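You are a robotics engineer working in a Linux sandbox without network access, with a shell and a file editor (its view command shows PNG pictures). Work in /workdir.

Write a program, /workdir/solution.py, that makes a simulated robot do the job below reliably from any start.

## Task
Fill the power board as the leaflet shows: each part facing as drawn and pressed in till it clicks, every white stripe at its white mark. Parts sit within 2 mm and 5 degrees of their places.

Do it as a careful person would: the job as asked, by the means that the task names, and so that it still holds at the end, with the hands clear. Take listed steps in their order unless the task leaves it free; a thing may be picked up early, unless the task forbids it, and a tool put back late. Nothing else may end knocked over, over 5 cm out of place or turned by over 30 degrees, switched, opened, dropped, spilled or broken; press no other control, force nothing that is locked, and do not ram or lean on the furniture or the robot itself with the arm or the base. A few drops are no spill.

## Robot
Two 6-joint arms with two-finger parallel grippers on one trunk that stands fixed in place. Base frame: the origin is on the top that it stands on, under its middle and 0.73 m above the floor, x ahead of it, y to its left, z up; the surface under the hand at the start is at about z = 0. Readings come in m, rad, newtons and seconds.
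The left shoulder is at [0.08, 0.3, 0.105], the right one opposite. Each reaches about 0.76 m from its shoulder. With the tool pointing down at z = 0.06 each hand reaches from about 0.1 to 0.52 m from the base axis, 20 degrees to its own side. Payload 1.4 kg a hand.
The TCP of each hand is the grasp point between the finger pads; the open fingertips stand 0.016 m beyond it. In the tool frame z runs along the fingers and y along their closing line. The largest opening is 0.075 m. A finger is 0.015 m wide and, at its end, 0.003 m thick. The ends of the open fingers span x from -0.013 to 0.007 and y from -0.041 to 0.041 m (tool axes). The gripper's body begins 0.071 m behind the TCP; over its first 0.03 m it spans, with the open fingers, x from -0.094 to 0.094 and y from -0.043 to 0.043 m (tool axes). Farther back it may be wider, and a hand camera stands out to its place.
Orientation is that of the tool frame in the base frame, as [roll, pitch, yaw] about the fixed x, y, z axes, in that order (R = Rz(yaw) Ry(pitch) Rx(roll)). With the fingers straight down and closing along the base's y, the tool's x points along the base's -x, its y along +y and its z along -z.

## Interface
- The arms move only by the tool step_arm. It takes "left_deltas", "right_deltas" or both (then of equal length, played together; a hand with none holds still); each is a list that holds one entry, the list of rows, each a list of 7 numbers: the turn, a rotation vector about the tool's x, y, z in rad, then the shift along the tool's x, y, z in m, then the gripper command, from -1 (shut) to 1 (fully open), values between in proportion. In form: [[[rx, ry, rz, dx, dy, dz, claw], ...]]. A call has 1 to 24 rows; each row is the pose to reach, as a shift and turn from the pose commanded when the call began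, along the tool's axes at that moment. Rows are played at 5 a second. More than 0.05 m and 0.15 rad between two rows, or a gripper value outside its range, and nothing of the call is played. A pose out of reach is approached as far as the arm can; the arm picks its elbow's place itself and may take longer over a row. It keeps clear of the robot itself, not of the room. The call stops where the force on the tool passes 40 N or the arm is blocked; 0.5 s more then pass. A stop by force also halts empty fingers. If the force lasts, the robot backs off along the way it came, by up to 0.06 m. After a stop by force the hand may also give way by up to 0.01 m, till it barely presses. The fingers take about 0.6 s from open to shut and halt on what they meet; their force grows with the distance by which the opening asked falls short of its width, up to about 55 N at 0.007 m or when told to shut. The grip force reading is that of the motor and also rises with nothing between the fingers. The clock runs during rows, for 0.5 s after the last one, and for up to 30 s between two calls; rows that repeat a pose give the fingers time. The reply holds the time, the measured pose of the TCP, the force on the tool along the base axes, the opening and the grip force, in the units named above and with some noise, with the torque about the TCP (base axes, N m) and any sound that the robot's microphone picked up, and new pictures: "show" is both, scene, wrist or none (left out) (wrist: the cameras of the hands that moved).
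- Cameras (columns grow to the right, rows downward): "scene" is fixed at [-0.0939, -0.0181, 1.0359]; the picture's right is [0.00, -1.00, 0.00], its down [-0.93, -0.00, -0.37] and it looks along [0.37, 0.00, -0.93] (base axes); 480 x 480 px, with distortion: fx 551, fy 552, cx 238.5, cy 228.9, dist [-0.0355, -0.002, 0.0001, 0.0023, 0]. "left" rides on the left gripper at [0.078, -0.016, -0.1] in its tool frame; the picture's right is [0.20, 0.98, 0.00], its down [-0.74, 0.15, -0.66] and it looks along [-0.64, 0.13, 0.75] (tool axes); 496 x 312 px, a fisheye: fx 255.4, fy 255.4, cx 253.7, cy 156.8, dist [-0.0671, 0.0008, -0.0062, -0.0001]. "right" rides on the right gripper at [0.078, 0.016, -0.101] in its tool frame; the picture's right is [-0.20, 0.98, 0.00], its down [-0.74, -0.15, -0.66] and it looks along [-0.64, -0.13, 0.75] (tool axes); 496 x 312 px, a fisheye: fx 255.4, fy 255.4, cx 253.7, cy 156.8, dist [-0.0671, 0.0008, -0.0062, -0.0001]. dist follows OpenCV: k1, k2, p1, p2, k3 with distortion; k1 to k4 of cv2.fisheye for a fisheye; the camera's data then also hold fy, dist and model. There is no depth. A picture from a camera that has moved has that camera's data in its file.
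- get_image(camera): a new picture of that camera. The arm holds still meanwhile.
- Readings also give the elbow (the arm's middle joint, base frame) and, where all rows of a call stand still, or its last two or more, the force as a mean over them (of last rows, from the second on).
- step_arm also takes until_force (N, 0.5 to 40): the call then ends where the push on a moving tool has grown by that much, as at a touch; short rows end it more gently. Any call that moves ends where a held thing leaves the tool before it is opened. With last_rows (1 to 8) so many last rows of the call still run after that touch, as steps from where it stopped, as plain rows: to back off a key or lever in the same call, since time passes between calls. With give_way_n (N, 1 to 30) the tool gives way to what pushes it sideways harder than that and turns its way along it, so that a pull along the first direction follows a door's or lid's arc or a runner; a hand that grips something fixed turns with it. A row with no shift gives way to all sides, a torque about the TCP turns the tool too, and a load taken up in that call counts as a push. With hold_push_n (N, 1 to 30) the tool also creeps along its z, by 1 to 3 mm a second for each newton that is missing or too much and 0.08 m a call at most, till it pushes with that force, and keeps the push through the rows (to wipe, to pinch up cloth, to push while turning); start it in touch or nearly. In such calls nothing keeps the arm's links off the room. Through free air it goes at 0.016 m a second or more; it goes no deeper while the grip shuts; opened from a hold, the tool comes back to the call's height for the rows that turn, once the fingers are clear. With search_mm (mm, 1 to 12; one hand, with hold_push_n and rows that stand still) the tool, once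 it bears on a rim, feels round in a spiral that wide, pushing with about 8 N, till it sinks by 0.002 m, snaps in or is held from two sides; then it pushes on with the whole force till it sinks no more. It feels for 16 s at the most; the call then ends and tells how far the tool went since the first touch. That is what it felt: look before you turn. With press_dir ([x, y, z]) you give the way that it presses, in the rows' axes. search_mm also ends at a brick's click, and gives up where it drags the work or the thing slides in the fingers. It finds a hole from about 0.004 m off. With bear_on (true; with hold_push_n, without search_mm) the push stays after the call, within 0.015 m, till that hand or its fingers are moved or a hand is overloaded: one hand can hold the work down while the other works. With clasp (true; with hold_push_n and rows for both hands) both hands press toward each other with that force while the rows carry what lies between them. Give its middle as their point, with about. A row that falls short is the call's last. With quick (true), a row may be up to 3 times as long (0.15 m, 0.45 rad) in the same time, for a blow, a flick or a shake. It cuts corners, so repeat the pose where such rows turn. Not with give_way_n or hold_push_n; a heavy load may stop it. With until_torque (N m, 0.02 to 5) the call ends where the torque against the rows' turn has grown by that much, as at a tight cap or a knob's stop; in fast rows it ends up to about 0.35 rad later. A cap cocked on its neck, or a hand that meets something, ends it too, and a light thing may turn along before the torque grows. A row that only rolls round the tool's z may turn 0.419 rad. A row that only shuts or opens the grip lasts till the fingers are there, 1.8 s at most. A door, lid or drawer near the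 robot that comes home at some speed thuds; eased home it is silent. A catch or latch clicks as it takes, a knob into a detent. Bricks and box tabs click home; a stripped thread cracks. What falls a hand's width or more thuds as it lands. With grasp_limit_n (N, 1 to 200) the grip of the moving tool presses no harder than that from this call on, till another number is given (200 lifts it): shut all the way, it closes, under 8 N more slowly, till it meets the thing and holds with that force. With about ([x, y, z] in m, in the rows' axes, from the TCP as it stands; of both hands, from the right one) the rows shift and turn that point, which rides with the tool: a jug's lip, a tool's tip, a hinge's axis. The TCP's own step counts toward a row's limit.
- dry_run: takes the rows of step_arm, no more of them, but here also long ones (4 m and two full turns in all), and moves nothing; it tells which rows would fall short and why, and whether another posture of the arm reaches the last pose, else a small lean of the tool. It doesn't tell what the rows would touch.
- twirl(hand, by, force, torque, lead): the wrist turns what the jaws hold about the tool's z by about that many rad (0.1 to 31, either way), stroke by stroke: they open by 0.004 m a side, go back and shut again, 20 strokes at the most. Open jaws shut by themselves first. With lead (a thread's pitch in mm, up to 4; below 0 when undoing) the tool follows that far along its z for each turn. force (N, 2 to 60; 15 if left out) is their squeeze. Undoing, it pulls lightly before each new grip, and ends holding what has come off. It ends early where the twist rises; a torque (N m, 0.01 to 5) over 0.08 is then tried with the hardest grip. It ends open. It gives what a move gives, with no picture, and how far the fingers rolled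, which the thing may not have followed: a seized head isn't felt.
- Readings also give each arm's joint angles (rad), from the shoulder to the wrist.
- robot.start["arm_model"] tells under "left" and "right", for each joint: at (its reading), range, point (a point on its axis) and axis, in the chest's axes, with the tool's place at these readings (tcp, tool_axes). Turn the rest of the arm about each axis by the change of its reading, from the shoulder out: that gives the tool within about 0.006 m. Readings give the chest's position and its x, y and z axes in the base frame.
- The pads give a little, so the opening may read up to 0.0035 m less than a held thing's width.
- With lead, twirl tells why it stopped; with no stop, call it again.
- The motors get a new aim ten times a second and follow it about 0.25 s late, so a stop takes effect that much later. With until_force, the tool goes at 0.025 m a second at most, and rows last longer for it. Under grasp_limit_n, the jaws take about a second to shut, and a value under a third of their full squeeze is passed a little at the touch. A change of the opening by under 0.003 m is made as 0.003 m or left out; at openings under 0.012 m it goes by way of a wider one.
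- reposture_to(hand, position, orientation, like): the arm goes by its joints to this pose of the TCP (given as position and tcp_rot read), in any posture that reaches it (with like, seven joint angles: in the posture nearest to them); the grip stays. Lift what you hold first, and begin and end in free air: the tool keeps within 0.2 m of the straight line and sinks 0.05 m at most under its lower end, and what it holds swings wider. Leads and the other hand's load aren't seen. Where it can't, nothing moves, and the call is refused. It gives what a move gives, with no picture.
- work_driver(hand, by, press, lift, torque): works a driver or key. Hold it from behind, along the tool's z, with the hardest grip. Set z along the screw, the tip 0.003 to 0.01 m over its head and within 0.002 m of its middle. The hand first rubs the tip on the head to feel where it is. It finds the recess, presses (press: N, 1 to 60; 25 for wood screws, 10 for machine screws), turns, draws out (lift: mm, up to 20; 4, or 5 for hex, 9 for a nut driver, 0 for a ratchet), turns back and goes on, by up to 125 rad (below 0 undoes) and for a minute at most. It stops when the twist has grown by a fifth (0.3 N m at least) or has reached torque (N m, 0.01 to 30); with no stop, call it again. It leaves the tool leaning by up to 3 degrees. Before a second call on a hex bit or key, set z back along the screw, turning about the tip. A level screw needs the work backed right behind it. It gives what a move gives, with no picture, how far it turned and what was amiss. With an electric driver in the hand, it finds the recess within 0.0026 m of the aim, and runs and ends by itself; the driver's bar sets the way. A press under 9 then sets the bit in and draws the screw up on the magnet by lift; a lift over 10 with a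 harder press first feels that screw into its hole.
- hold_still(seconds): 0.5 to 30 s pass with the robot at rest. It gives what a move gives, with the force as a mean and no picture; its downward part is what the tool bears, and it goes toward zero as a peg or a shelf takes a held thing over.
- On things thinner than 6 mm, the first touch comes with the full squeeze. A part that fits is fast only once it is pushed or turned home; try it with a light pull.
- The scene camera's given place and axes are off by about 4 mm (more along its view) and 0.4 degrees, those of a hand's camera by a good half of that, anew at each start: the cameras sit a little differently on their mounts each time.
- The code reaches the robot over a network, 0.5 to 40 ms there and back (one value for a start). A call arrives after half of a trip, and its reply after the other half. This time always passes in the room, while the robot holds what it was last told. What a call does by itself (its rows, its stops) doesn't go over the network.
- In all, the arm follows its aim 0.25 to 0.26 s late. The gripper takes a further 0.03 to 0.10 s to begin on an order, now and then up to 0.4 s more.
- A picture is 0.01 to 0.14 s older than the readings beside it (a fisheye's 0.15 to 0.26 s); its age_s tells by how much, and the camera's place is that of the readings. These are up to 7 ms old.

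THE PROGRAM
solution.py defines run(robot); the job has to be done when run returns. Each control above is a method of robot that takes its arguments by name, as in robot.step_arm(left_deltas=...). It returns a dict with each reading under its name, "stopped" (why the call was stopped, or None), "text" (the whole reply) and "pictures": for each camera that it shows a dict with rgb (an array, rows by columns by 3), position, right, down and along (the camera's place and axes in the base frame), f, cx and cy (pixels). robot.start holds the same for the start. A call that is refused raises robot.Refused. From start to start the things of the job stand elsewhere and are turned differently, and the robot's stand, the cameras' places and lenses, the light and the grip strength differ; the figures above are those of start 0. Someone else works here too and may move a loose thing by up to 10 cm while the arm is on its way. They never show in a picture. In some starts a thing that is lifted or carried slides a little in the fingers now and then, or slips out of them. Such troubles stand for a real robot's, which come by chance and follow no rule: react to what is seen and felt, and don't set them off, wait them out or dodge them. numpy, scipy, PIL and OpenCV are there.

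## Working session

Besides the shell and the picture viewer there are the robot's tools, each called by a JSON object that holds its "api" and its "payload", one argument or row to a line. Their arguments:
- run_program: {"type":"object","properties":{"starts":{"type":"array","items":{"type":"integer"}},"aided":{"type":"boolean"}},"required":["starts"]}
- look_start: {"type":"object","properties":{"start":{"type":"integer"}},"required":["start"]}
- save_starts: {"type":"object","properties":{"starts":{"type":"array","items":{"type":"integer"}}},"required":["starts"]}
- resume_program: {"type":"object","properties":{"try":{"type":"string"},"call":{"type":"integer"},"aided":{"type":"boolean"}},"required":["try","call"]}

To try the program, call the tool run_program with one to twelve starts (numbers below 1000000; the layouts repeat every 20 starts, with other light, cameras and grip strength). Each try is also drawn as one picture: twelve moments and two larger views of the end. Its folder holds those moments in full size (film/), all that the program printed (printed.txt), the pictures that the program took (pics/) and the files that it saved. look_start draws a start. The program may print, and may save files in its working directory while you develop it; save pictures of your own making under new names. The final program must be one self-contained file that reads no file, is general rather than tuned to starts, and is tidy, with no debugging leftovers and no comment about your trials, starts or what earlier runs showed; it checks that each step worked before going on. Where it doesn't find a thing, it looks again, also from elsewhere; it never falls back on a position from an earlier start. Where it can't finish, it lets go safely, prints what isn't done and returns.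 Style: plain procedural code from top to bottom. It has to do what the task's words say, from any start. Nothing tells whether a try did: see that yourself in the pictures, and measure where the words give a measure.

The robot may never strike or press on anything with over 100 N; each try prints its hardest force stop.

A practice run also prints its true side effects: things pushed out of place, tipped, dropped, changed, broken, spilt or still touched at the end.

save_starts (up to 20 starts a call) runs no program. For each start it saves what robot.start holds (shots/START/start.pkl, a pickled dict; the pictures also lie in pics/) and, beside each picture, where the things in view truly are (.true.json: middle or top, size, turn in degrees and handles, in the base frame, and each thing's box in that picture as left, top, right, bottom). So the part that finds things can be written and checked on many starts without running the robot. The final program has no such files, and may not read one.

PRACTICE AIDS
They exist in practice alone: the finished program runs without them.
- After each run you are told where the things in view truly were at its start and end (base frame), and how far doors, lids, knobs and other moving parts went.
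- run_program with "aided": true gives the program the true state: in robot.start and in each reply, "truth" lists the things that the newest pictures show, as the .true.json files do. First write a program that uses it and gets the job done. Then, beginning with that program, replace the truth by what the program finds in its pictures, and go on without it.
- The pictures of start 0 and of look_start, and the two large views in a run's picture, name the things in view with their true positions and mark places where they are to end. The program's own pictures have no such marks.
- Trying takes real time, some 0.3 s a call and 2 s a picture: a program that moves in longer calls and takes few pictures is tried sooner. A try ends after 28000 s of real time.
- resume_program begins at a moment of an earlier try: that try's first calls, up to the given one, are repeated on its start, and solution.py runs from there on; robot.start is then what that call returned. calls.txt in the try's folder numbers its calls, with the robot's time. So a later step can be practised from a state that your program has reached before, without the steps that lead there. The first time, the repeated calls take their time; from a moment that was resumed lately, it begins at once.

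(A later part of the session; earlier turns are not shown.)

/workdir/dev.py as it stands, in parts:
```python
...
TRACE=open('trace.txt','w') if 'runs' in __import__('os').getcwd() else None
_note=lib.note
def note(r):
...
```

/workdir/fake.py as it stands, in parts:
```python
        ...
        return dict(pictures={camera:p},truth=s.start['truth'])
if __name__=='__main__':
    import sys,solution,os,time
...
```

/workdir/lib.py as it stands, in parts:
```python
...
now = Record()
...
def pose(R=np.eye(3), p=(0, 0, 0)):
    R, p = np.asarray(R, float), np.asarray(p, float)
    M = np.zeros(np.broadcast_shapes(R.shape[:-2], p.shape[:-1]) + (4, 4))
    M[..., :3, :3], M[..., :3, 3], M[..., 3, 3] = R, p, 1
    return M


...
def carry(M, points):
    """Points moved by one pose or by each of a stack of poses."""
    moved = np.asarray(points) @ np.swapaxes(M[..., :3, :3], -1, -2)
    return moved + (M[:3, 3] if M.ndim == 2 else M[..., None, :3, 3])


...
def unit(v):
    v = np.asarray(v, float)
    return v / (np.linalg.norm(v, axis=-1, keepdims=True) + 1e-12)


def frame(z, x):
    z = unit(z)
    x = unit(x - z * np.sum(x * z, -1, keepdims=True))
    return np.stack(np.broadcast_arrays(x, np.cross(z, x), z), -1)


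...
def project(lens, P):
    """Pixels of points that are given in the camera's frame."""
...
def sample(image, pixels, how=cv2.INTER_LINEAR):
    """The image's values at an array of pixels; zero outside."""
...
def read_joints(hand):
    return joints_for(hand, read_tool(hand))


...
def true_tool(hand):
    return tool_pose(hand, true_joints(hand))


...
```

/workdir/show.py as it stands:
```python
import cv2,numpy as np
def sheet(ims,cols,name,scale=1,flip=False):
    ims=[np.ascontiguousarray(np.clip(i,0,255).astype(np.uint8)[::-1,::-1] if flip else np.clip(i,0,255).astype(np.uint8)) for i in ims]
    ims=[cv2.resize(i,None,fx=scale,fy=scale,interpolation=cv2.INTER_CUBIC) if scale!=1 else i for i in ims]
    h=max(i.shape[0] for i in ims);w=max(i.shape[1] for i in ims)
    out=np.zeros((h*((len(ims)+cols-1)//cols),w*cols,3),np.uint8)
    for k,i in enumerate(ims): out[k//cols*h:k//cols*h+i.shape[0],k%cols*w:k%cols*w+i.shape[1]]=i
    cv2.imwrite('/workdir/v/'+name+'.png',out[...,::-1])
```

```bash
cd /workdir; for s in 0 5 8 19; do echo == $s; grep -v "None \[\]" runs/009_start$s/trace.txt | grep -v "None \['[a-z]* joints allow[^']*'\]" | cut -c1-420 | head -8; python - <<E
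import pickle
D=pickle.load(open('runs/009_start$s/log.pkl','rb')); print([(d['tag'][0] if isinstance(d['tag'],tuple) else d['tag'][:2],d['marks']) for d in D['log'][10:]])
E
done
```

```text
== 0
2.9 None ["left joints allow a turn about the tool's z of: [1.92, -2.443]"] ('l', [-478.0, -563.0, 400.0, -146.0, -36.0, -175.0], [3.6, 0.7, 1.9], 0.075) ('r', [1.0, 0.0, -0.0, -0.0, -0.0, 1.0], [0.1, 0.3, -0.1], 0.075)
5.7 None ["right joints allow a turn about the tool's z of: [2.269, -1.92]"] ('l', [6.0, 7.0, -7.0, 15.0, 14.0, 11.0], [2.3, 0.6, 1.7], 0.075) ('r', [-474.0, -566.0, 460.0, -218.0, -43.0, -173.0], [2.8, -1.2, 2.4], 0.075)
8.4 None ["left joints allow a turn about the tool's z of: [3.491, -0.698]"] ('l', [1035.0, -46.0, 332.0, -498.0, -225.0, 1408.0], [3.0, -1.1, 1.3], 0.075) ('r', [11.0, 15.0, -8.0, 6.0, 11.0, 12.0], [3.1, -0.1, 1.8], 0.075)
10.8 None ["left joints allow a turn about the tool's z of: [3.142, -1.047]"] ('l', [240.0, 513.0, -781.0, 559.0, 341.0, -318.0], [-2.9, 4.2, -3.1], 0.075) ('r', [11.0, 14.0, -7.0, 6.0, 11.0, 12.0], [2.1, -0.3, 2.4], 0.075)
13.2 None ["left joints allow a turn about the tool's z of: [1.745, -2.269]"] ('l', [-113.0, -28.0, 165.0, -234.0, -248.0, -1136.0], [2.1, -1.1, 1.8], 0.075) ('r', [9.0, 14.0, -7.0, 6.0, 9.0, 10.0], [2.8, -0.3, 2.4], 0.075)
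15.7 None ["left joints allow a turn about the tool's z of: [1.396, -2.793]"] ('l', [516.0, 101.0, -124.0, 229.0, 735.0, -363.0], [-0.7, 5.5, -1.4], 0.075) ('r', [9.0, 13.0, -6.0, 6.0, 8.0, 10.0], [2.6, -1.0, 2.2], 0.075)
17.9 None ["left joints allow a turn about the tool's z of: [0.698, -3.491]"] ('l', [-581.0, -265.0, 157.0, -99.0, -799.0, -584.0], [4.4, -2.9, 2.0], 0.075) ('r', [8.0, 13.0, -5.0, 5.0, 8.0, 9.0], [2.8, -0.2, 1.4], 0.075)
21.1 None ["left joints allow a turn about the tool's z of: [1.92, -2.269]"] ('l', [-1087.0, -290.0, 233.0, 32.0, 232.0, 1064.0], [2.8, 1.4, 2.6], 0.075) ('r', [8.0, 13.0, -5.0, 6.0, 9.0, 11.0], [2.4, -1.1, 2.4], 0.075)
[(0, 2), (0, 0), (0, 0), (0, 0), (1, 0), (1, 0), (1, 0), (1, 0), (2, 2), (2, 0), (2, 0), (2, 0), (3, 18), (3, 1), (3, 11), (3, 19), (4, 29), (4, 0), (4, 0), (4, 54), ('le', 0), ('le', 8), ('bo', 42), ('bo', 0), ('bo', 22), ('bo', 60), ('bo', 0), ('bo', 34), (5, 3), (5, 1), (5, 1), (5, 12), (6, 1), (6, 0), (6, 0), (6, 0), (7, 0), (7, 0), (7, 0), (7, 0), (8, 38), (8, 0), (8, 6), (8, 1), (9, 33), (9, 6), (9, 0), (9, 0), (10, 1), (10, 0), (10, 0), (10, 3), (11, 6), (11, 0), (11, 0), (11, 14)]
== 5
2.9 None ["left joints allow a turn about the tool's z of: [1.92, -2.443]"] ('l', [-479.0, -556.0, 415.0, -173.0, -41.0, -176.0], [3.8, 0.1, 1.6], 0.0751) ('r', [-0.0, 0.0, 0.0, -0.0, -2.0, -2.0], [-0.3, -0.5, 0.5], 0.0751)
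5.8 None ["right joints allow a turn about the tool's z of: [2.443, -1.92]"] ('l', [5.0, 8.0, -9.0, 16.0, 9.0, 10.0], [2.8, -0.3, 2.3], 0.0751) ('r', [-486.0, -564.0, 448.0, -199.0, -41.0, -155.0], [4.1, -1.8, 1.8], 0.0751)
8.6 None ["left joints allow a turn about the tool's z of: [3.491, -0.698]"] ('l', [1043.0, -56.0, 334.0, -490.0, -220.0, 1413.0], [3.8, 0.3, 2.1], 0.0751) ('r', [-3.0, 17.0, -20.0, 22.0, 8.0, 6.0], [2.8, -0.7, 2.6], 0.0751)
10.9 None ["left joints allow a turn about the tool's z of: [3.142, -1.047]"] ('l', [234.0, 551.0, -769.0, 630.0, 349.0, -310.0], [-3.4, 4.2, -3.1], 0.0751) ('r', [-4.0, 17.0, -20.0, 21.0, 8.0, 6.0], [2.5, -0.3, 2.6], 0.0751)
13.5 None ["left joints allow a turn about the tool's z of: [1.92, -2.443]"] ('l', [-121.0, -82.0, 209.0, -216.0, -255.0, -1146.0], [3.8, -3.4, 1.2], 0.0751) ('r', [-4.0, 16.0, -18.0, 21.0, 8.0, 6.0], [2.9, -1.0, 1.6], 0.0751)
16.0 None ["left joints allow a turn about the tool's z of: [1.396, -2.793]"] ('l', [519.0, 131.0, -129.0, 232.0, 734.0, -362.0], [-1.4, 4.8, -2.1], 0.0751) ('r', [-3.0, 17.0, -19.0, 22.0, 9.0, 6.0], [2.3, -2.1, 1.7], 0.0751)
18.4 None ["left joints allow a turn about the tool's z of: [0.698, -3.491]"] ('l', [-578.0, -247.0, 133.0, -86.0, -802.0, -586.0], [3.2, -2.5, 2.5], 0.0751) ('r', [-3.0, 17.0, -19.0, 22.0, 9.0, 7.0], [2.2, 0.3, 1.4], 0.0751)
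21.7 None ["left joints allow a turn about the tool's z of: [2.094, -2.269]"] ('l', [-1092.0, -284.0, 223.0, 19.0, 226.0, 1060.0], [2.6, 0.7, 1.4], 0.0751) ('r', [-3.0, 17.0, -19.0, 22.0, 9.0, 7.0], [2.4, -0.5, 0.9], 0.0751)
[(0, 2), (0, 0), (0, 0), (0, 2), (1, 12), (1, 2), (1, 14), (1, 10), (2, 1), (2, 0), (2, 0), (2, 0), (3, 0), (3, 0), (3, 0), (3, 0), (4, 38), (4, 26), (4, 22), (4, 12), (5, 1), (5, 0), (5, 2), (5, 1), (9, 9), (9, 0), (9, 0), (9, 20), ('le', 27), ('le', 0), ('bo', 28), ('bo', 0), ('bo', 9), ('bo', 48), ('bo', 0), ('bo', 30), (6, 1), (6, 0), (6, 0), (7, 0), (7, 0), (7, 0), (7, 0), (8, 1), (8, 0), (8, 0), (8, 1), (10, 0), (10, 0), (10, 0), (10, 0), (11, 1), (11, 0)]
== 8
2.9 None ["left joints allow a turn about the tool's z of: [1.92, -2.443]"] ('l', [-478.0, -558.0, 424.0, -173.0, -41.0, -175.0], [3.2, 0.7, 2.1], 0.075) ('r', [1.0, 0.0, -0.0, -0.0, -0.0, 1.0], [0.6, 0.1, 0.0], 0.075)
5.8 None ["right joints allow a turn about the tool's z of: [2.269, -1.92]"] ('l', [5.0, 11.0, -1.0, 6.0, 9.0, 11.0], [2.9, 1.9, 2.7], 0.075) ('r', [-475.0, -572.0, 463.0, -213.0, -35.0, -174.0], [2.2, -0.9, 2.2], 0.075)
8.6 None ["left joints allow a turn about the tool's z of: [3.491, -0.698]"] ('l', [1037.0, -44.0, 334.0, -500.0, -227.0, 1409.0], [1.9, -1.0, 1.7], 0.075) ('r', [8.0, 11.0, -8.0, 11.0, 14.0, 13.0], [3.1, 0.2, 0.5], 0.075)
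11.0 None ["left joints allow a turn about the tool's z of: [3.142, -1.047]"] ('l', [225.0, 525.0, -798.0, 606.0, 319.0, -285.0], [-4.2, 3.9, -2.5], 0.075) ('r', [8.0, 11.0, -8.0, 11.0, 14.0, 13.0], [2.9, -0.5, 2.0], 0.075)
13.6 None ["left joints allow a turn about the tool's z of: [1.92, -2.269]"] ('l', [-106.0, -24.0, 190.0, -249.0, -241.0, -1118.0], [3.7, -2.6, 1.0], 0.075) ('r', [8.0, 10.0, -7.0, 11.0, 14.0, 13.0], [2.2, -1.3, 1.0], 0.075)
16.1 None ["left joints allow a turn about the tool's z of: [1.396, -2.793]"] ('l', [516.0, 115.0, -123.0, 223.0, 739.0, -364.0], [-0.9, 4.1, -0.6], 0.075) ('r', [8.0, 10.0, -6.0, 11.0, 14.0, 13.0], [1.8, 0.2, 1.3], 0.075)
18.4 None ["left joints allow a turn about the tool's z of: [0.873, -3.316]"] ('l', [-583.0, -249.0, 144.0, -99.0, -802.0, -591.0], [2.7, -1.8, 1.1], 0.075) ('r', [8.0, 10.0, -6.0, 11.0, 14.0, 13.0], [0.8, -0.4, 1.0], 0.075)
21.8 None ["left joints allow a turn about the tool's z of: [2.094, -2.269]"] ('l', [-1088.0, -279.0, 223.0, 23.0, 232.0, 1067.0], [2.1, 1.1, 1.5], 0.075) ('r', [8.0, 10.0, -6.0, 10.0, 14.0, 13.0], [1.4, 0.0, 1.8], 0.075)
[(0, 1), (0, 1), (0, 1), (0, 0), (1, 0), (1, 0), (1, 0), (2, 1), (2, 0), (2, 0), (2, 0), (3, 0), (3, 0), (3, 0), (3, 11), (5, 1), (5, 0), (5, 0), (5, 0), (7, 48), (7, 0), (7, 16), (7, 5), (11, 51), (11, 0), (11, 2), (11, 19), ('le', 30), ('le', 1), ('bo', 31), ('bo', 0), ('bo', 13), ('bo', 47), ('bo', 0), ('bo', 28), (4, 0), (4, 0), (4, 0), (4, 0), (6, 0), (6, 0), (6, 1), (6, 1), (8, 0), (8, 1), (8, 0), (8, 0), (9, 56), (9, 0), (9, 0), (9, 7), (10, 0), (10, 0), (10, 0), (10, 0)]
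== 19
2.9 None ["left joints allow a turn about the tool's z of: [1.92, -2.443]"] ('l', [-484.0, -558.0, 414.0, -167.0, -49.0, -181.0], [3.5, 0.5, 2.0], 0.0751) ('r', [1.0, 0.0, -0.0, 0.0, 0.0, -0.0], [0.6, 0.3, 0.6], 0.0751)
5.8 None ["right joints allow a turn about the tool's z of: [2.443, -1.92]"] ('l', [1.0, 10.0, -7.0, 10.0, 6.0, 7.0], [2.6, 0.9, 2.1], 0.0751) ('r', [-485.0, -575.0, 461.0, -211.0, -43.0, -183.0], [2.0, -1.6, 1.4], 0.0751)
8.1 None ["left joints allow a turn about the tool's z of: [3.491, -0.873]"] ('l', [759.0, -297.0, 501.0, -399.0, -263.0, 1331.0], [2.4, 1.6, 1.7], 0.0751) ('r', [-1.0, 6.0, -7.0, 12.0, 6.0, 5.0], [1.9, -0.9, 1.9], 0.0751)
10.5 None ["left joints allow a turn about the tool's z of: [3.142, -1.047]"] ('l', [320.0, 543.0, -640.0, 472.0, 418.0, -251.0], [-2.1, 1.4, -2.4], 0.0751) ('r', [-1.0, 6.0, -7.0, 11.0, 6.0, 5.0], [2.5, -1.0, 2.4], 0.0751)
13.1 None ["left joints allow a turn about the tool's z of: [1.745, -2.443]"] ('l', [-142.0, -33.0, 156.0, -212.0, -262.0, -1166.0], [2.3, -1.9, 1.1], 0.0751) ('r', [-2.0, 5.0, -6.0, 11.0, 6.0, 5.0], [2.2, -0.3, 1.7], 0.0751)
15.3 None ["left joints allow a turn about the tool's z of: [1.047, -3.142]"] ('l', [30.0, 298.0, -379.0, 334.0, -27.0, -635.0], [-5.4, 2.7, -2.1], 0.0751) ('r', [-2.0, 5.0, -6.0, 11.0, 6.0, 4.0], [1.8, -0.1, 1.7], 0.0751)
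17.8 None ["left joints allow a turn about the tool's z of: [0.873, -3.316]"] ('l', [605.0, -198.0, 314.0, -108.0, 784.0, -220.0], [1.5, -3.3, 1.7], 0.0751) ('r', [-2.0, 5.0, -5.0, 11.0, 6.0, 4.0], [1.0, 0.0, 1.1], 0.0751)
20.2 None ["left joints allow a turn about the tool's z of: [1.92, -2.443]"] ('l', [-1441.0, -249.0, 16.0, -25.0, -529.0, 894.0], [3.0, 1.3, 1.7], 0.0751) ('r', [-2.0, 4.0, -4.0, 10.0, 6.0, 4.0], [2.7, -0.6, 1.1], 0.0751)
[(0, 44), (0, 12), (0, 10), (0, 1), (1, 0), (1, 0), (1, 0), (1, 1), (2, 1), (2, 0), (2, 0), (2, 0), (3, 1), (3, 0), (3, 2), (3, 2), (4, 24), (4, 12), (4, 1), (4, 21), (5, 0), (5, 0), (5, 0), (5, 0), (10, 0), (10, 0), (10, 0), (10, 0), ('le', 0), ('le', 26), ('bo', 38), ('bo', 1), ('bo', 25), ('bo', 56), ('bo', 1), ('bo', 12), (6, 0), (6, 0), (6, 0), (6, 0), (7, 2), (7, 0), (7, 0), (7, 1), (8, 0), (8, 0), (8, 0), (8, 0), (9, 38), (9, 0), (9, 0), (9, 0), (11, 2), (11, 0), (11, 0), (11, 0)]
```

View /workdir/runs/009_start19/film.png

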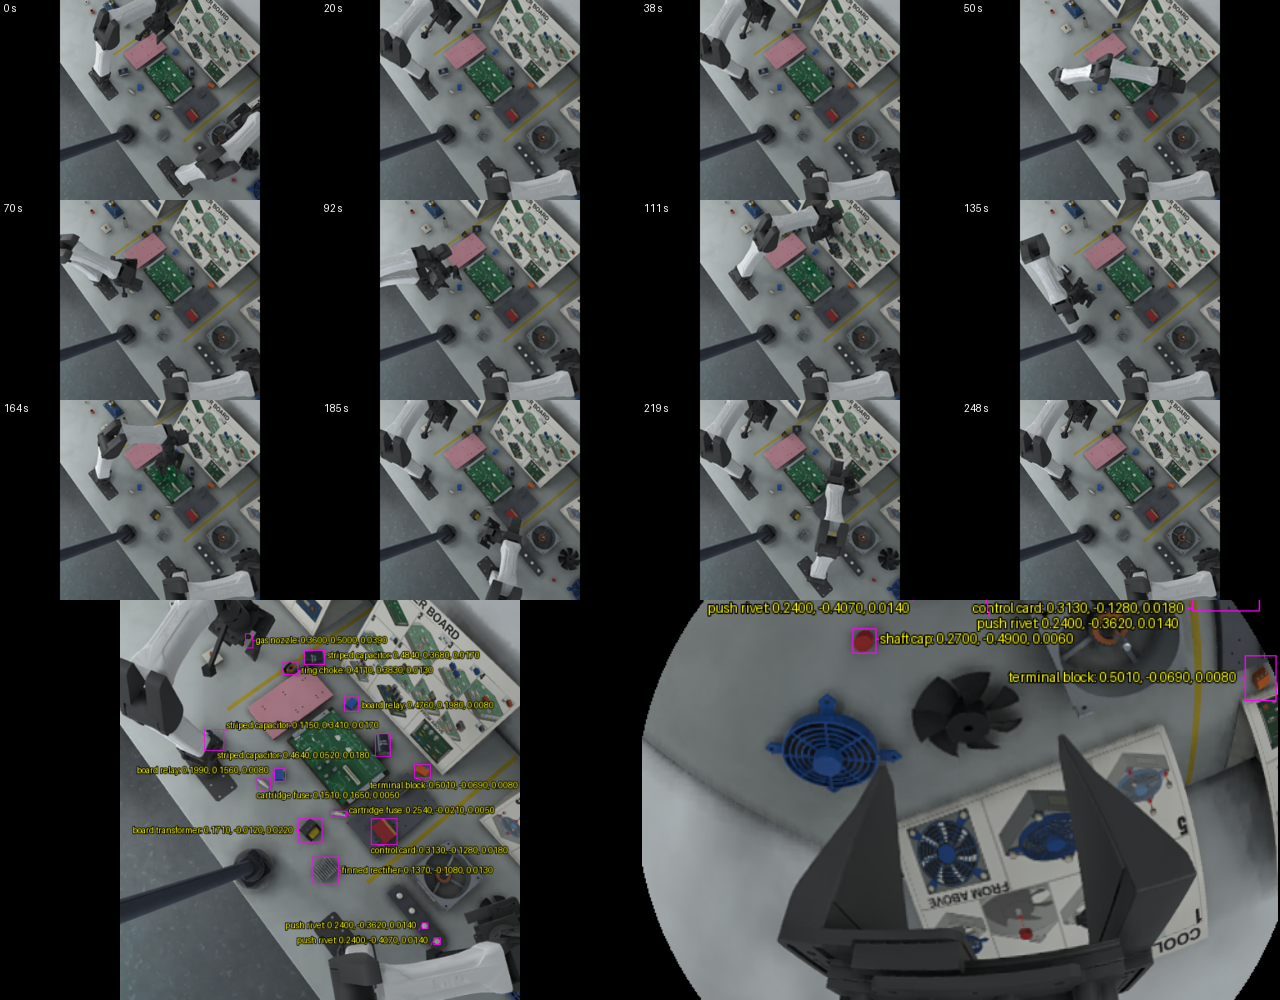

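```bash
cd /workdir; grep -hE "reach|force|block" runs/009_start*/trace.txt | cut -c1-330 | head; python - <<'E'
s=open('dev.py').read()
a=s.index("_note=lib.note")
s=s[:a]+'''_play=lib.play
def trace(*a):
    if TRACE: print(*a,file=TRACE,flush=True)
def said(r): return [l for l in r['text'].split('\\n') if l and not l.startswith(('t:','left_','right_','chest','left joints','right joints'))]
def play(aims,opening=None,**o):
    t=_play(aims,opening,**o); r=now.reading
    trace(r['t'],t or '',said(r) or '',{k:v for k,v in o.items() if k!='quick'} or '',*[f"{h[0]} p{(true_tool(h)[:3,3]*1000).round(1).tolist()} e{((now.aim[h]-read_joints(h))*1000).round().astype(int).tolist()} f{r[h+'_ft_force']} w{r[h+'_width']*1000:.1f} g{r[h+'_gripper_force']}".replace(', ',',') for h in aims])
    return t
lib.play=play
'''
open('dev.py','w').write(s)
E
cat > crops.py <<'E'
from dev import *
from show import sheet
import sys
def crop(d,c,half=.036,n=240):
    """pinhole close-up of the world point c, upright"""
    C=d['camera']; a=unit(c-C[:3,3]); dist=np.linalg.norm(c-C[:3,3])
    R=frame(a,np.cross(a,Z) if abs(a[2])<.999 else X)
    u=(np.arange(n)-n/2+.5)/n*2*half/dist
    D=np.stack([*np.meshgrid(u,u),np.ones((n,n))],-1)@R.T@C[:3,:3]
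    im=sample(d['rgb'],project(d['lens'],D),cv2.INTER_CUBIC)
    lens=dict(f=n*dist/2/half,fy=n*dist/2/half,cx=n/2-.5,cy=n/2-.5,dist=[0]*5,model='p')
    return im,lens,pose(R,C[:3,3])
def all_views(name,runs):
    out=[]
    for r in runs:
        D=pickle.load(open(f'/workdir/runs/{r}/log.pkl','rb'))
        for d in D['log']:
            if isinstance(d['tag'],tuple) and name in d['tag'][1]: out.append((r,d,D['truth'][d['tag'][0]]))
    return out
RUNS=[f'009_start{s}' for s in (0,5,8,19)]
if __name__=='__main__':
    ims=[]
    for name in sys.argv[2:]:
        for k,(r,d,t) in enumerate(all_views(name,RUNS)[:int(sys.argv[1])]):
            im=crop(d,np.array(t['centre']),max(t['size'])*.8+.004)[0]
            im=(255*(im/255.)**.75).astype(np.uint8)
            cv2.putText(im,f"{k} s{r[9:]} y{t['yaw']:.0f} t{t['tilt']}",(2,12),0,.42,(255,255,0)); ims.append(im)
    sheet(ims,6,'a')
E
python crops.py 12 relay terminal
```

```text
84.0 None ["left hand out of reach, approached as far as the arm can: row 8 (row 8: the arm would meet the robot's body; short by 0.002 m and 0.07 rad)", "left joints allow a turn about the tool's z of: [0.0, -0.349]"] ('l', [1334.0, -410.0, 383.0, 49.0, 1343.0, 829.0], [1.5, 0.3, 1.5], 0.0751) ('r', [-2.0, 5.0, -9.0, -2.0, -10.
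85.9 None ["left hand out of reach, approached as far as the arm can: row 3 (row 3: the arm would meet the robot's body; short by 0.002 m and 0.052 rad)", "left joints allow a turn about the tool's z of: [0.0, -0.349]"] ('l', [15.0, 8.0, 6.0, 1.0, 10.0, 20.0], [0.1, -0.4, 1.3], 0.0751) ('r', [-2.0, 5.0, -9.0, -2.0, -10.0, 4.0], 
110.3 stopped in row 10 (left hand): the force on the tool passed its limit at 40 N (the readings are from after the stop); the commanded pose is now the measured one ["left joints allow a turn about the tool's z of: [3.491, -0.698]", 'stops so far: 1, the hardest at 40 N', 'stopped in row 10 (left hand): the force on the tool p
176.7 None ["right hand out of reach, approached as far as the arm can: row 7 (row 7: the arm can't take that pose from this posture; short by 0.014 m and 0.157 rad)", "right joints allow a turn about the tool's z of: [0.524, -1.222]"] ('l', [9.0, 11.0, 15.0, -15.0, -8.0, -1.0], [0.1, 0.1, -2.2], 0.0751) ('r', [594.0, -965.0, -4
180.6 None ["right hand out of reach, approached as far as the arm can: row 13 (row 13: the arm would meet the robot's body; short by 0.007 m and 0.035 rad)", "right joints allow a turn about the tool's z of: [0.175, 0.0]"] ('l', [9.0, 10.0, 15.0, -15.0, -8.0, 1.0], [0.1, 0.2, -1.5], 0.0751) ('r', [162.0, 154.0, 629.0, 75.0, 721
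182.1 None ["right hand out of reach, approached as far as the arm can: row 1 (row 1: the arm would meet the robot's body; short by 0.01 m and 0.052 rad)", "right joints allow a turn about the tool's z of: [0.349, 0.0]"] ('l', [9.0, 10.0, 14.0, -14.0, -8.0, 1.0], [0.6, 0.5, -1.1], 0.0751) ('r', [2.0, 3.0, -0.0, 1.0, 5.0, 2.0], [
229.5 None ["right hand out of reach, approached as far as the arm can: row 8 (row 8: the arm would meet the robot's body; short by 0.009 m and 0.192 rad)", "right joints allow a turn about the tool's z of: [2.094, -2.269]"] ('l', [8.0, 6.0, 6.0, -11.0, -7.0, 2.0], [0.0, 0.1, -0.5], 0.0751) ('r', [-294.0, -1022.0, 881.0, -1045.0
231.0 None ["right hand out of reach, approached as far as the arm can: row 1 (row 1: the arm would meet the robot's body; short by 0.001 m and 0.087 rad)", "right joints allow a turn about the tool's z of: [0.0, -2.094]"] ('l', [6.0, 6.0, 6.0, -11.0, -7.0, 0.0], [1.3, 0.5, -1.3], 0.0751) ('r', [-0.0, -1.0, 0.0, -0.0, 0.0, -4.0]
232.5 None ["right hand out of reach, approached as far as the arm can: row 1 (row 1: the arm would meet the robot's body; short by 0.008 m and 0.052 rad)", "right joints allow a turn about the tool's z of: [0.0, -2.094]"] ('l', [6.0, 6.0, 6.0, -11.0, -7.0, 0.0], [0.2, 1.1, -0.9], 0.0751) ('r', [1.0, 0.0, -0.0, 0.0, 1.0, 1.0], [
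239.7 None ["right hand out of reach, approached as far as the arm can: row 3 (row 3: the arm would meet the robot's body; short by 0.007 m and 0.035 rad)", "right joints allow a turn about the tool's z of: [0.175, -2.618]"] ('l', [5.0, 6.0, 5.0, -11.0, -7.0, 2.0], [0.8, 0.5, -0.7], 0.0751) ('r', [259.0, 150.0, 237.0, -56.0, 292
```

View /workdir/v/a.png

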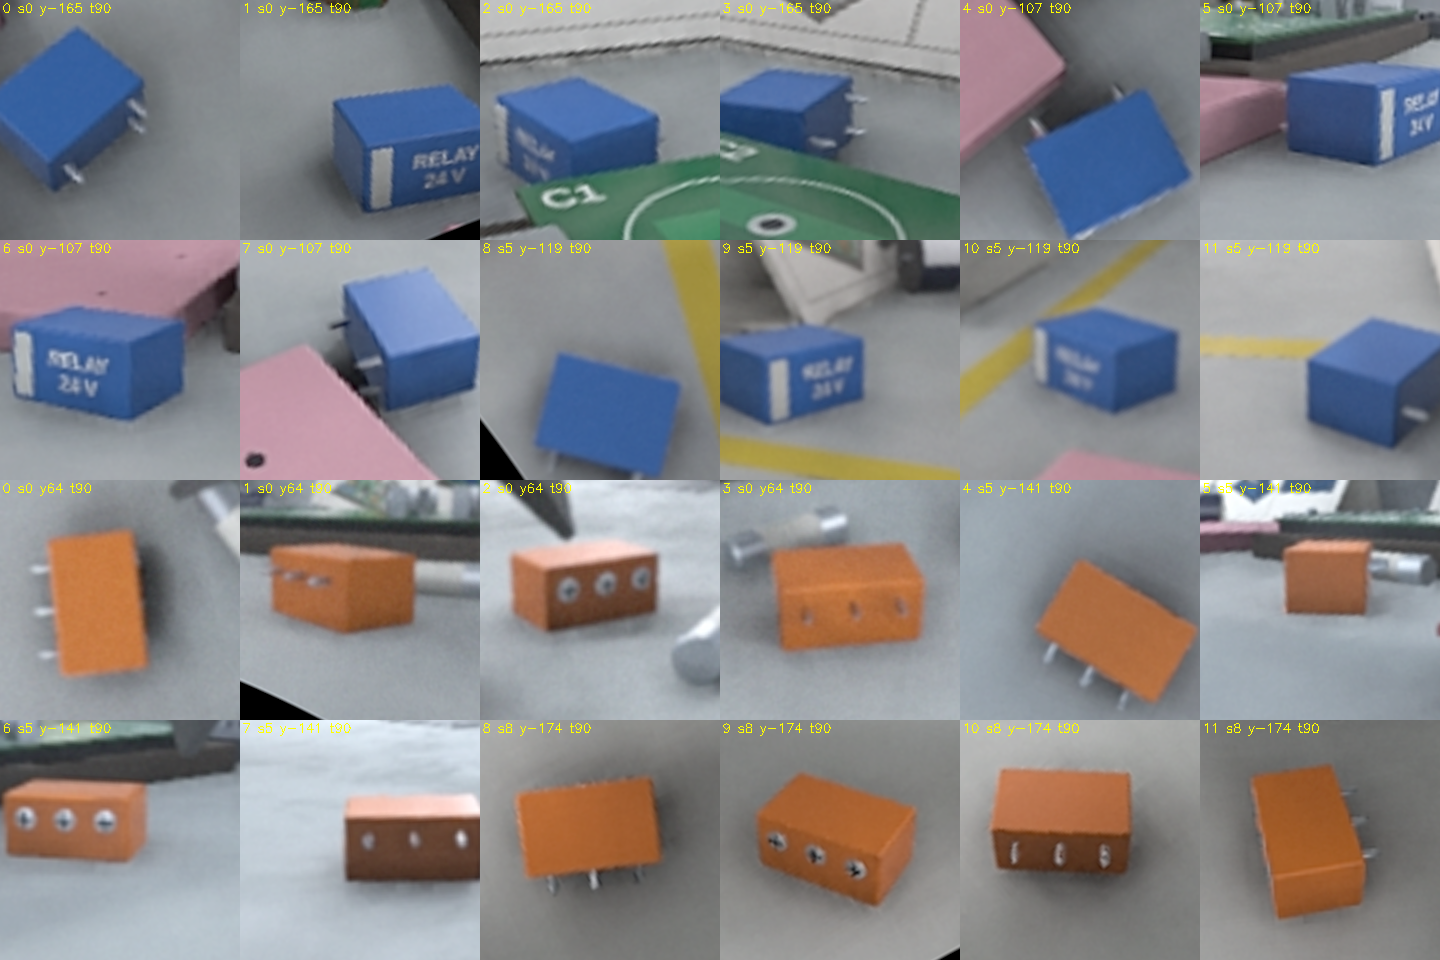

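```bash
cd /workdir; python crops.py 12 choke transformer; cp v/a.png v/b.png;  python crops.py 12 rectifier card
```

```text
(no output)
```

View /workdir/v/b.png

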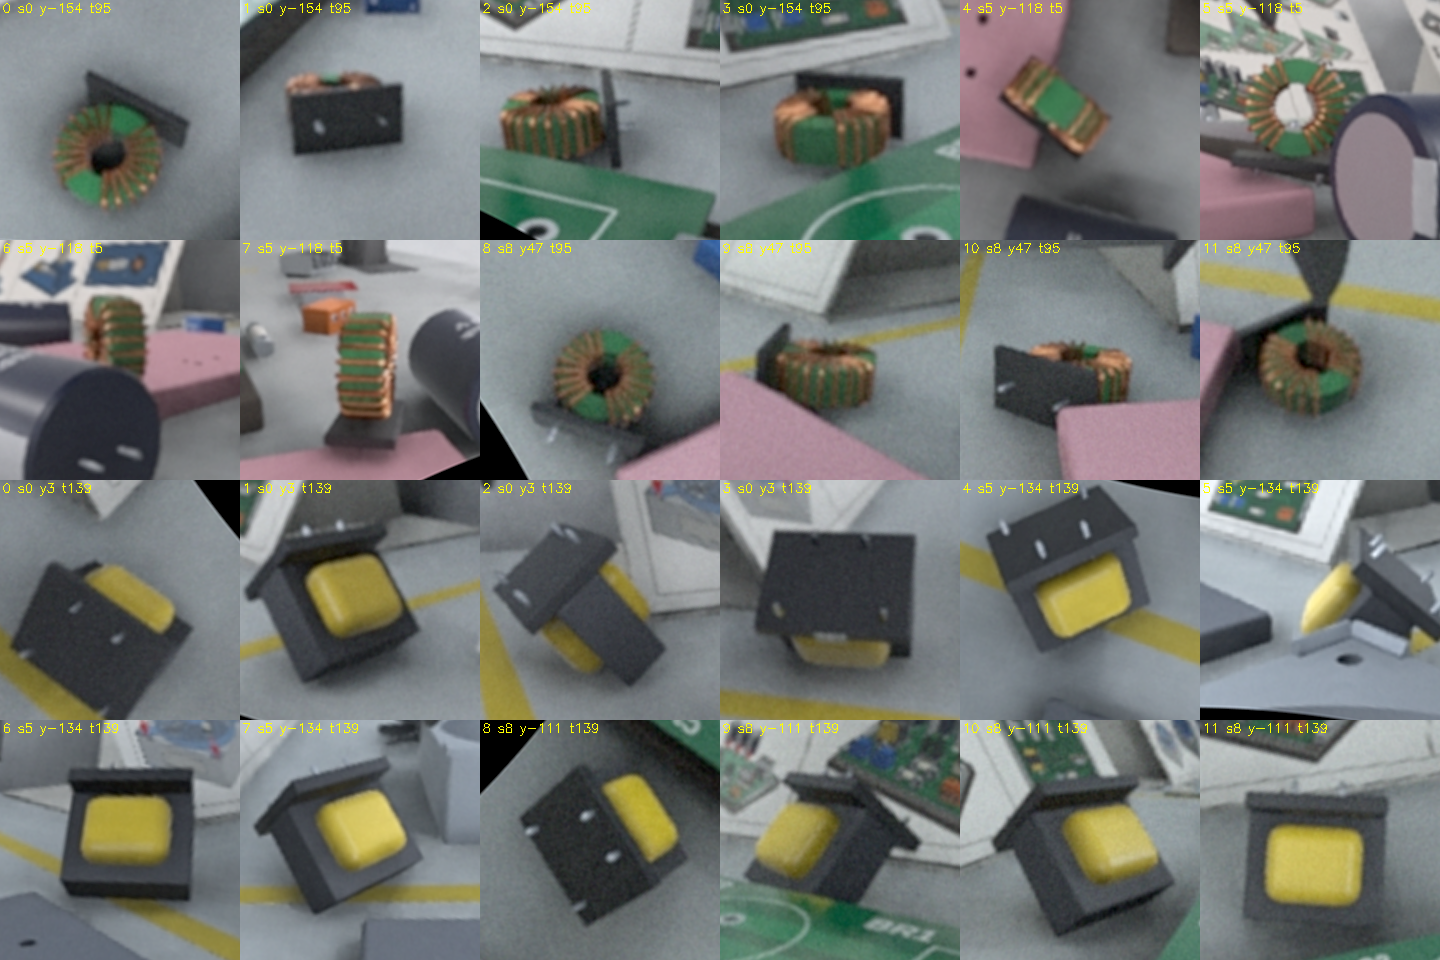

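View /workdir/v/a.png

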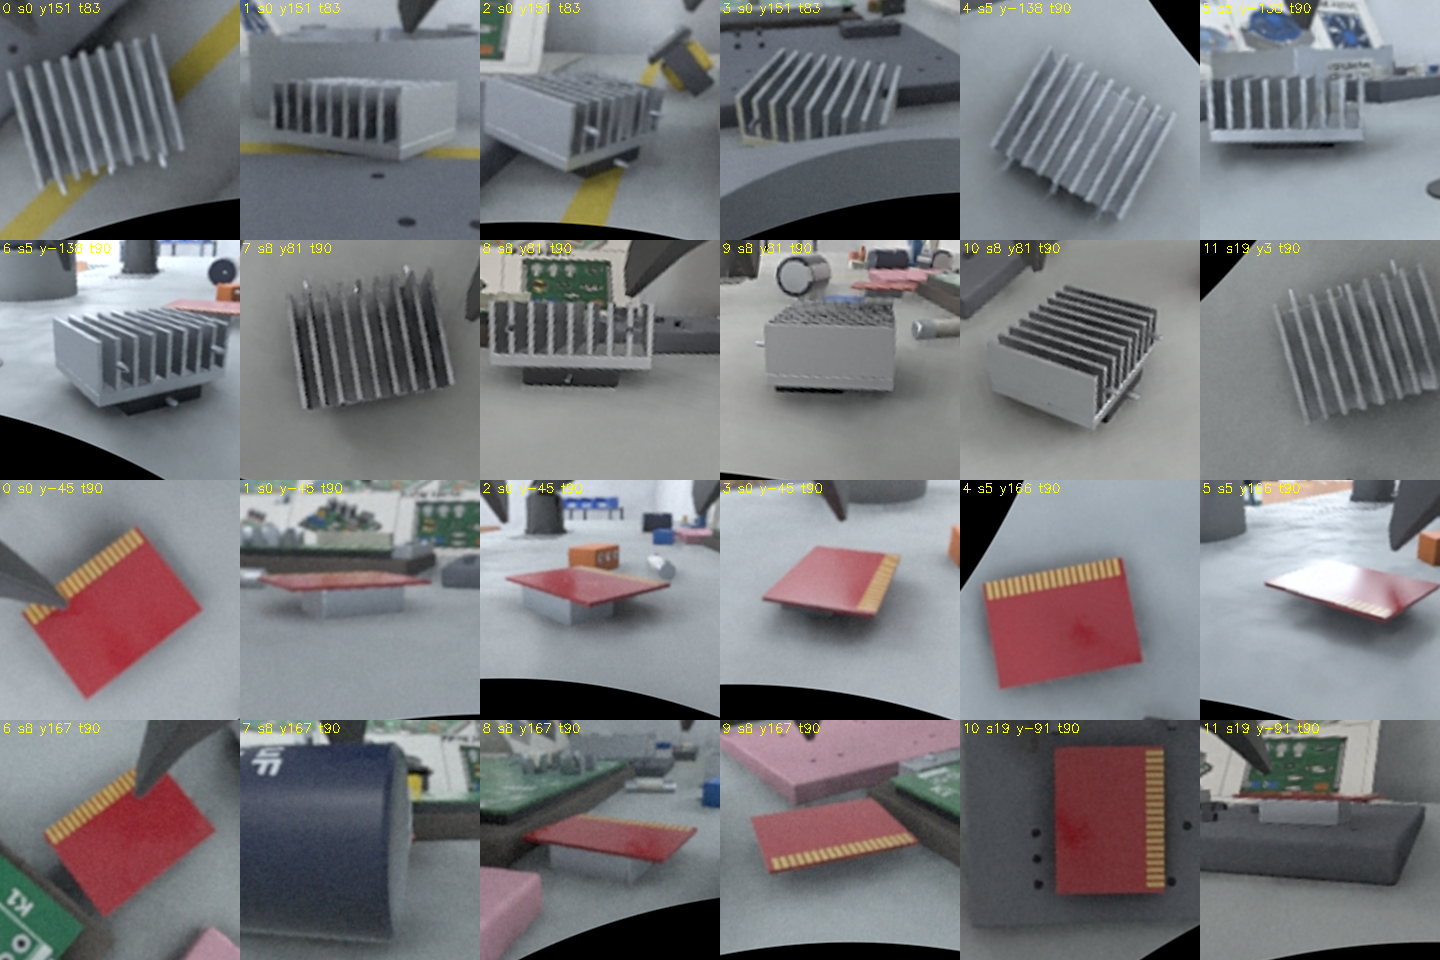

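```bash
cd /workdir; python - <<'E'
from crops import *
ims=[]
def add(im,t):
    im=(255*(im/255.)**.75).astype(np.uint8); cv2.putText(im,t,(2,12),0,.42,(255,255,0)); ims.append(im)
V=all_views('capac',RUNS)
for k in (0,1,2,3,4,5,6,7,12,13,16,17):
    r,d,t=V[k]; add(crop(d,np.array(t['centre']),.05)[0],f"{k} s{r[9:]} y{t['yaw']:.0f}")
V=all_views('fuse',RUNS)
for k in (0,1,2,4,8,12):
    r,d,t=V[k]; add(crop(d,np.array(t['centre']),.032)[0],f"{k} s{r[9:]} y{t['yaw']:.0f}")
for r in RUNS[:1]:
    D=pickle.load(open(f'runs/{r}/log.pkl','rb')); B=[d for d in D['log'] if d['tag']=='board']
    for k,d in enumerate(B): add(crop(d,carry(d['board'],np.array([(-7,-67,4),(-46,-14,5)][k//3])*MM),.036)[0],str(d['marks']))
sheet(ims,6,'a')
E
```

```text
(no output)
```

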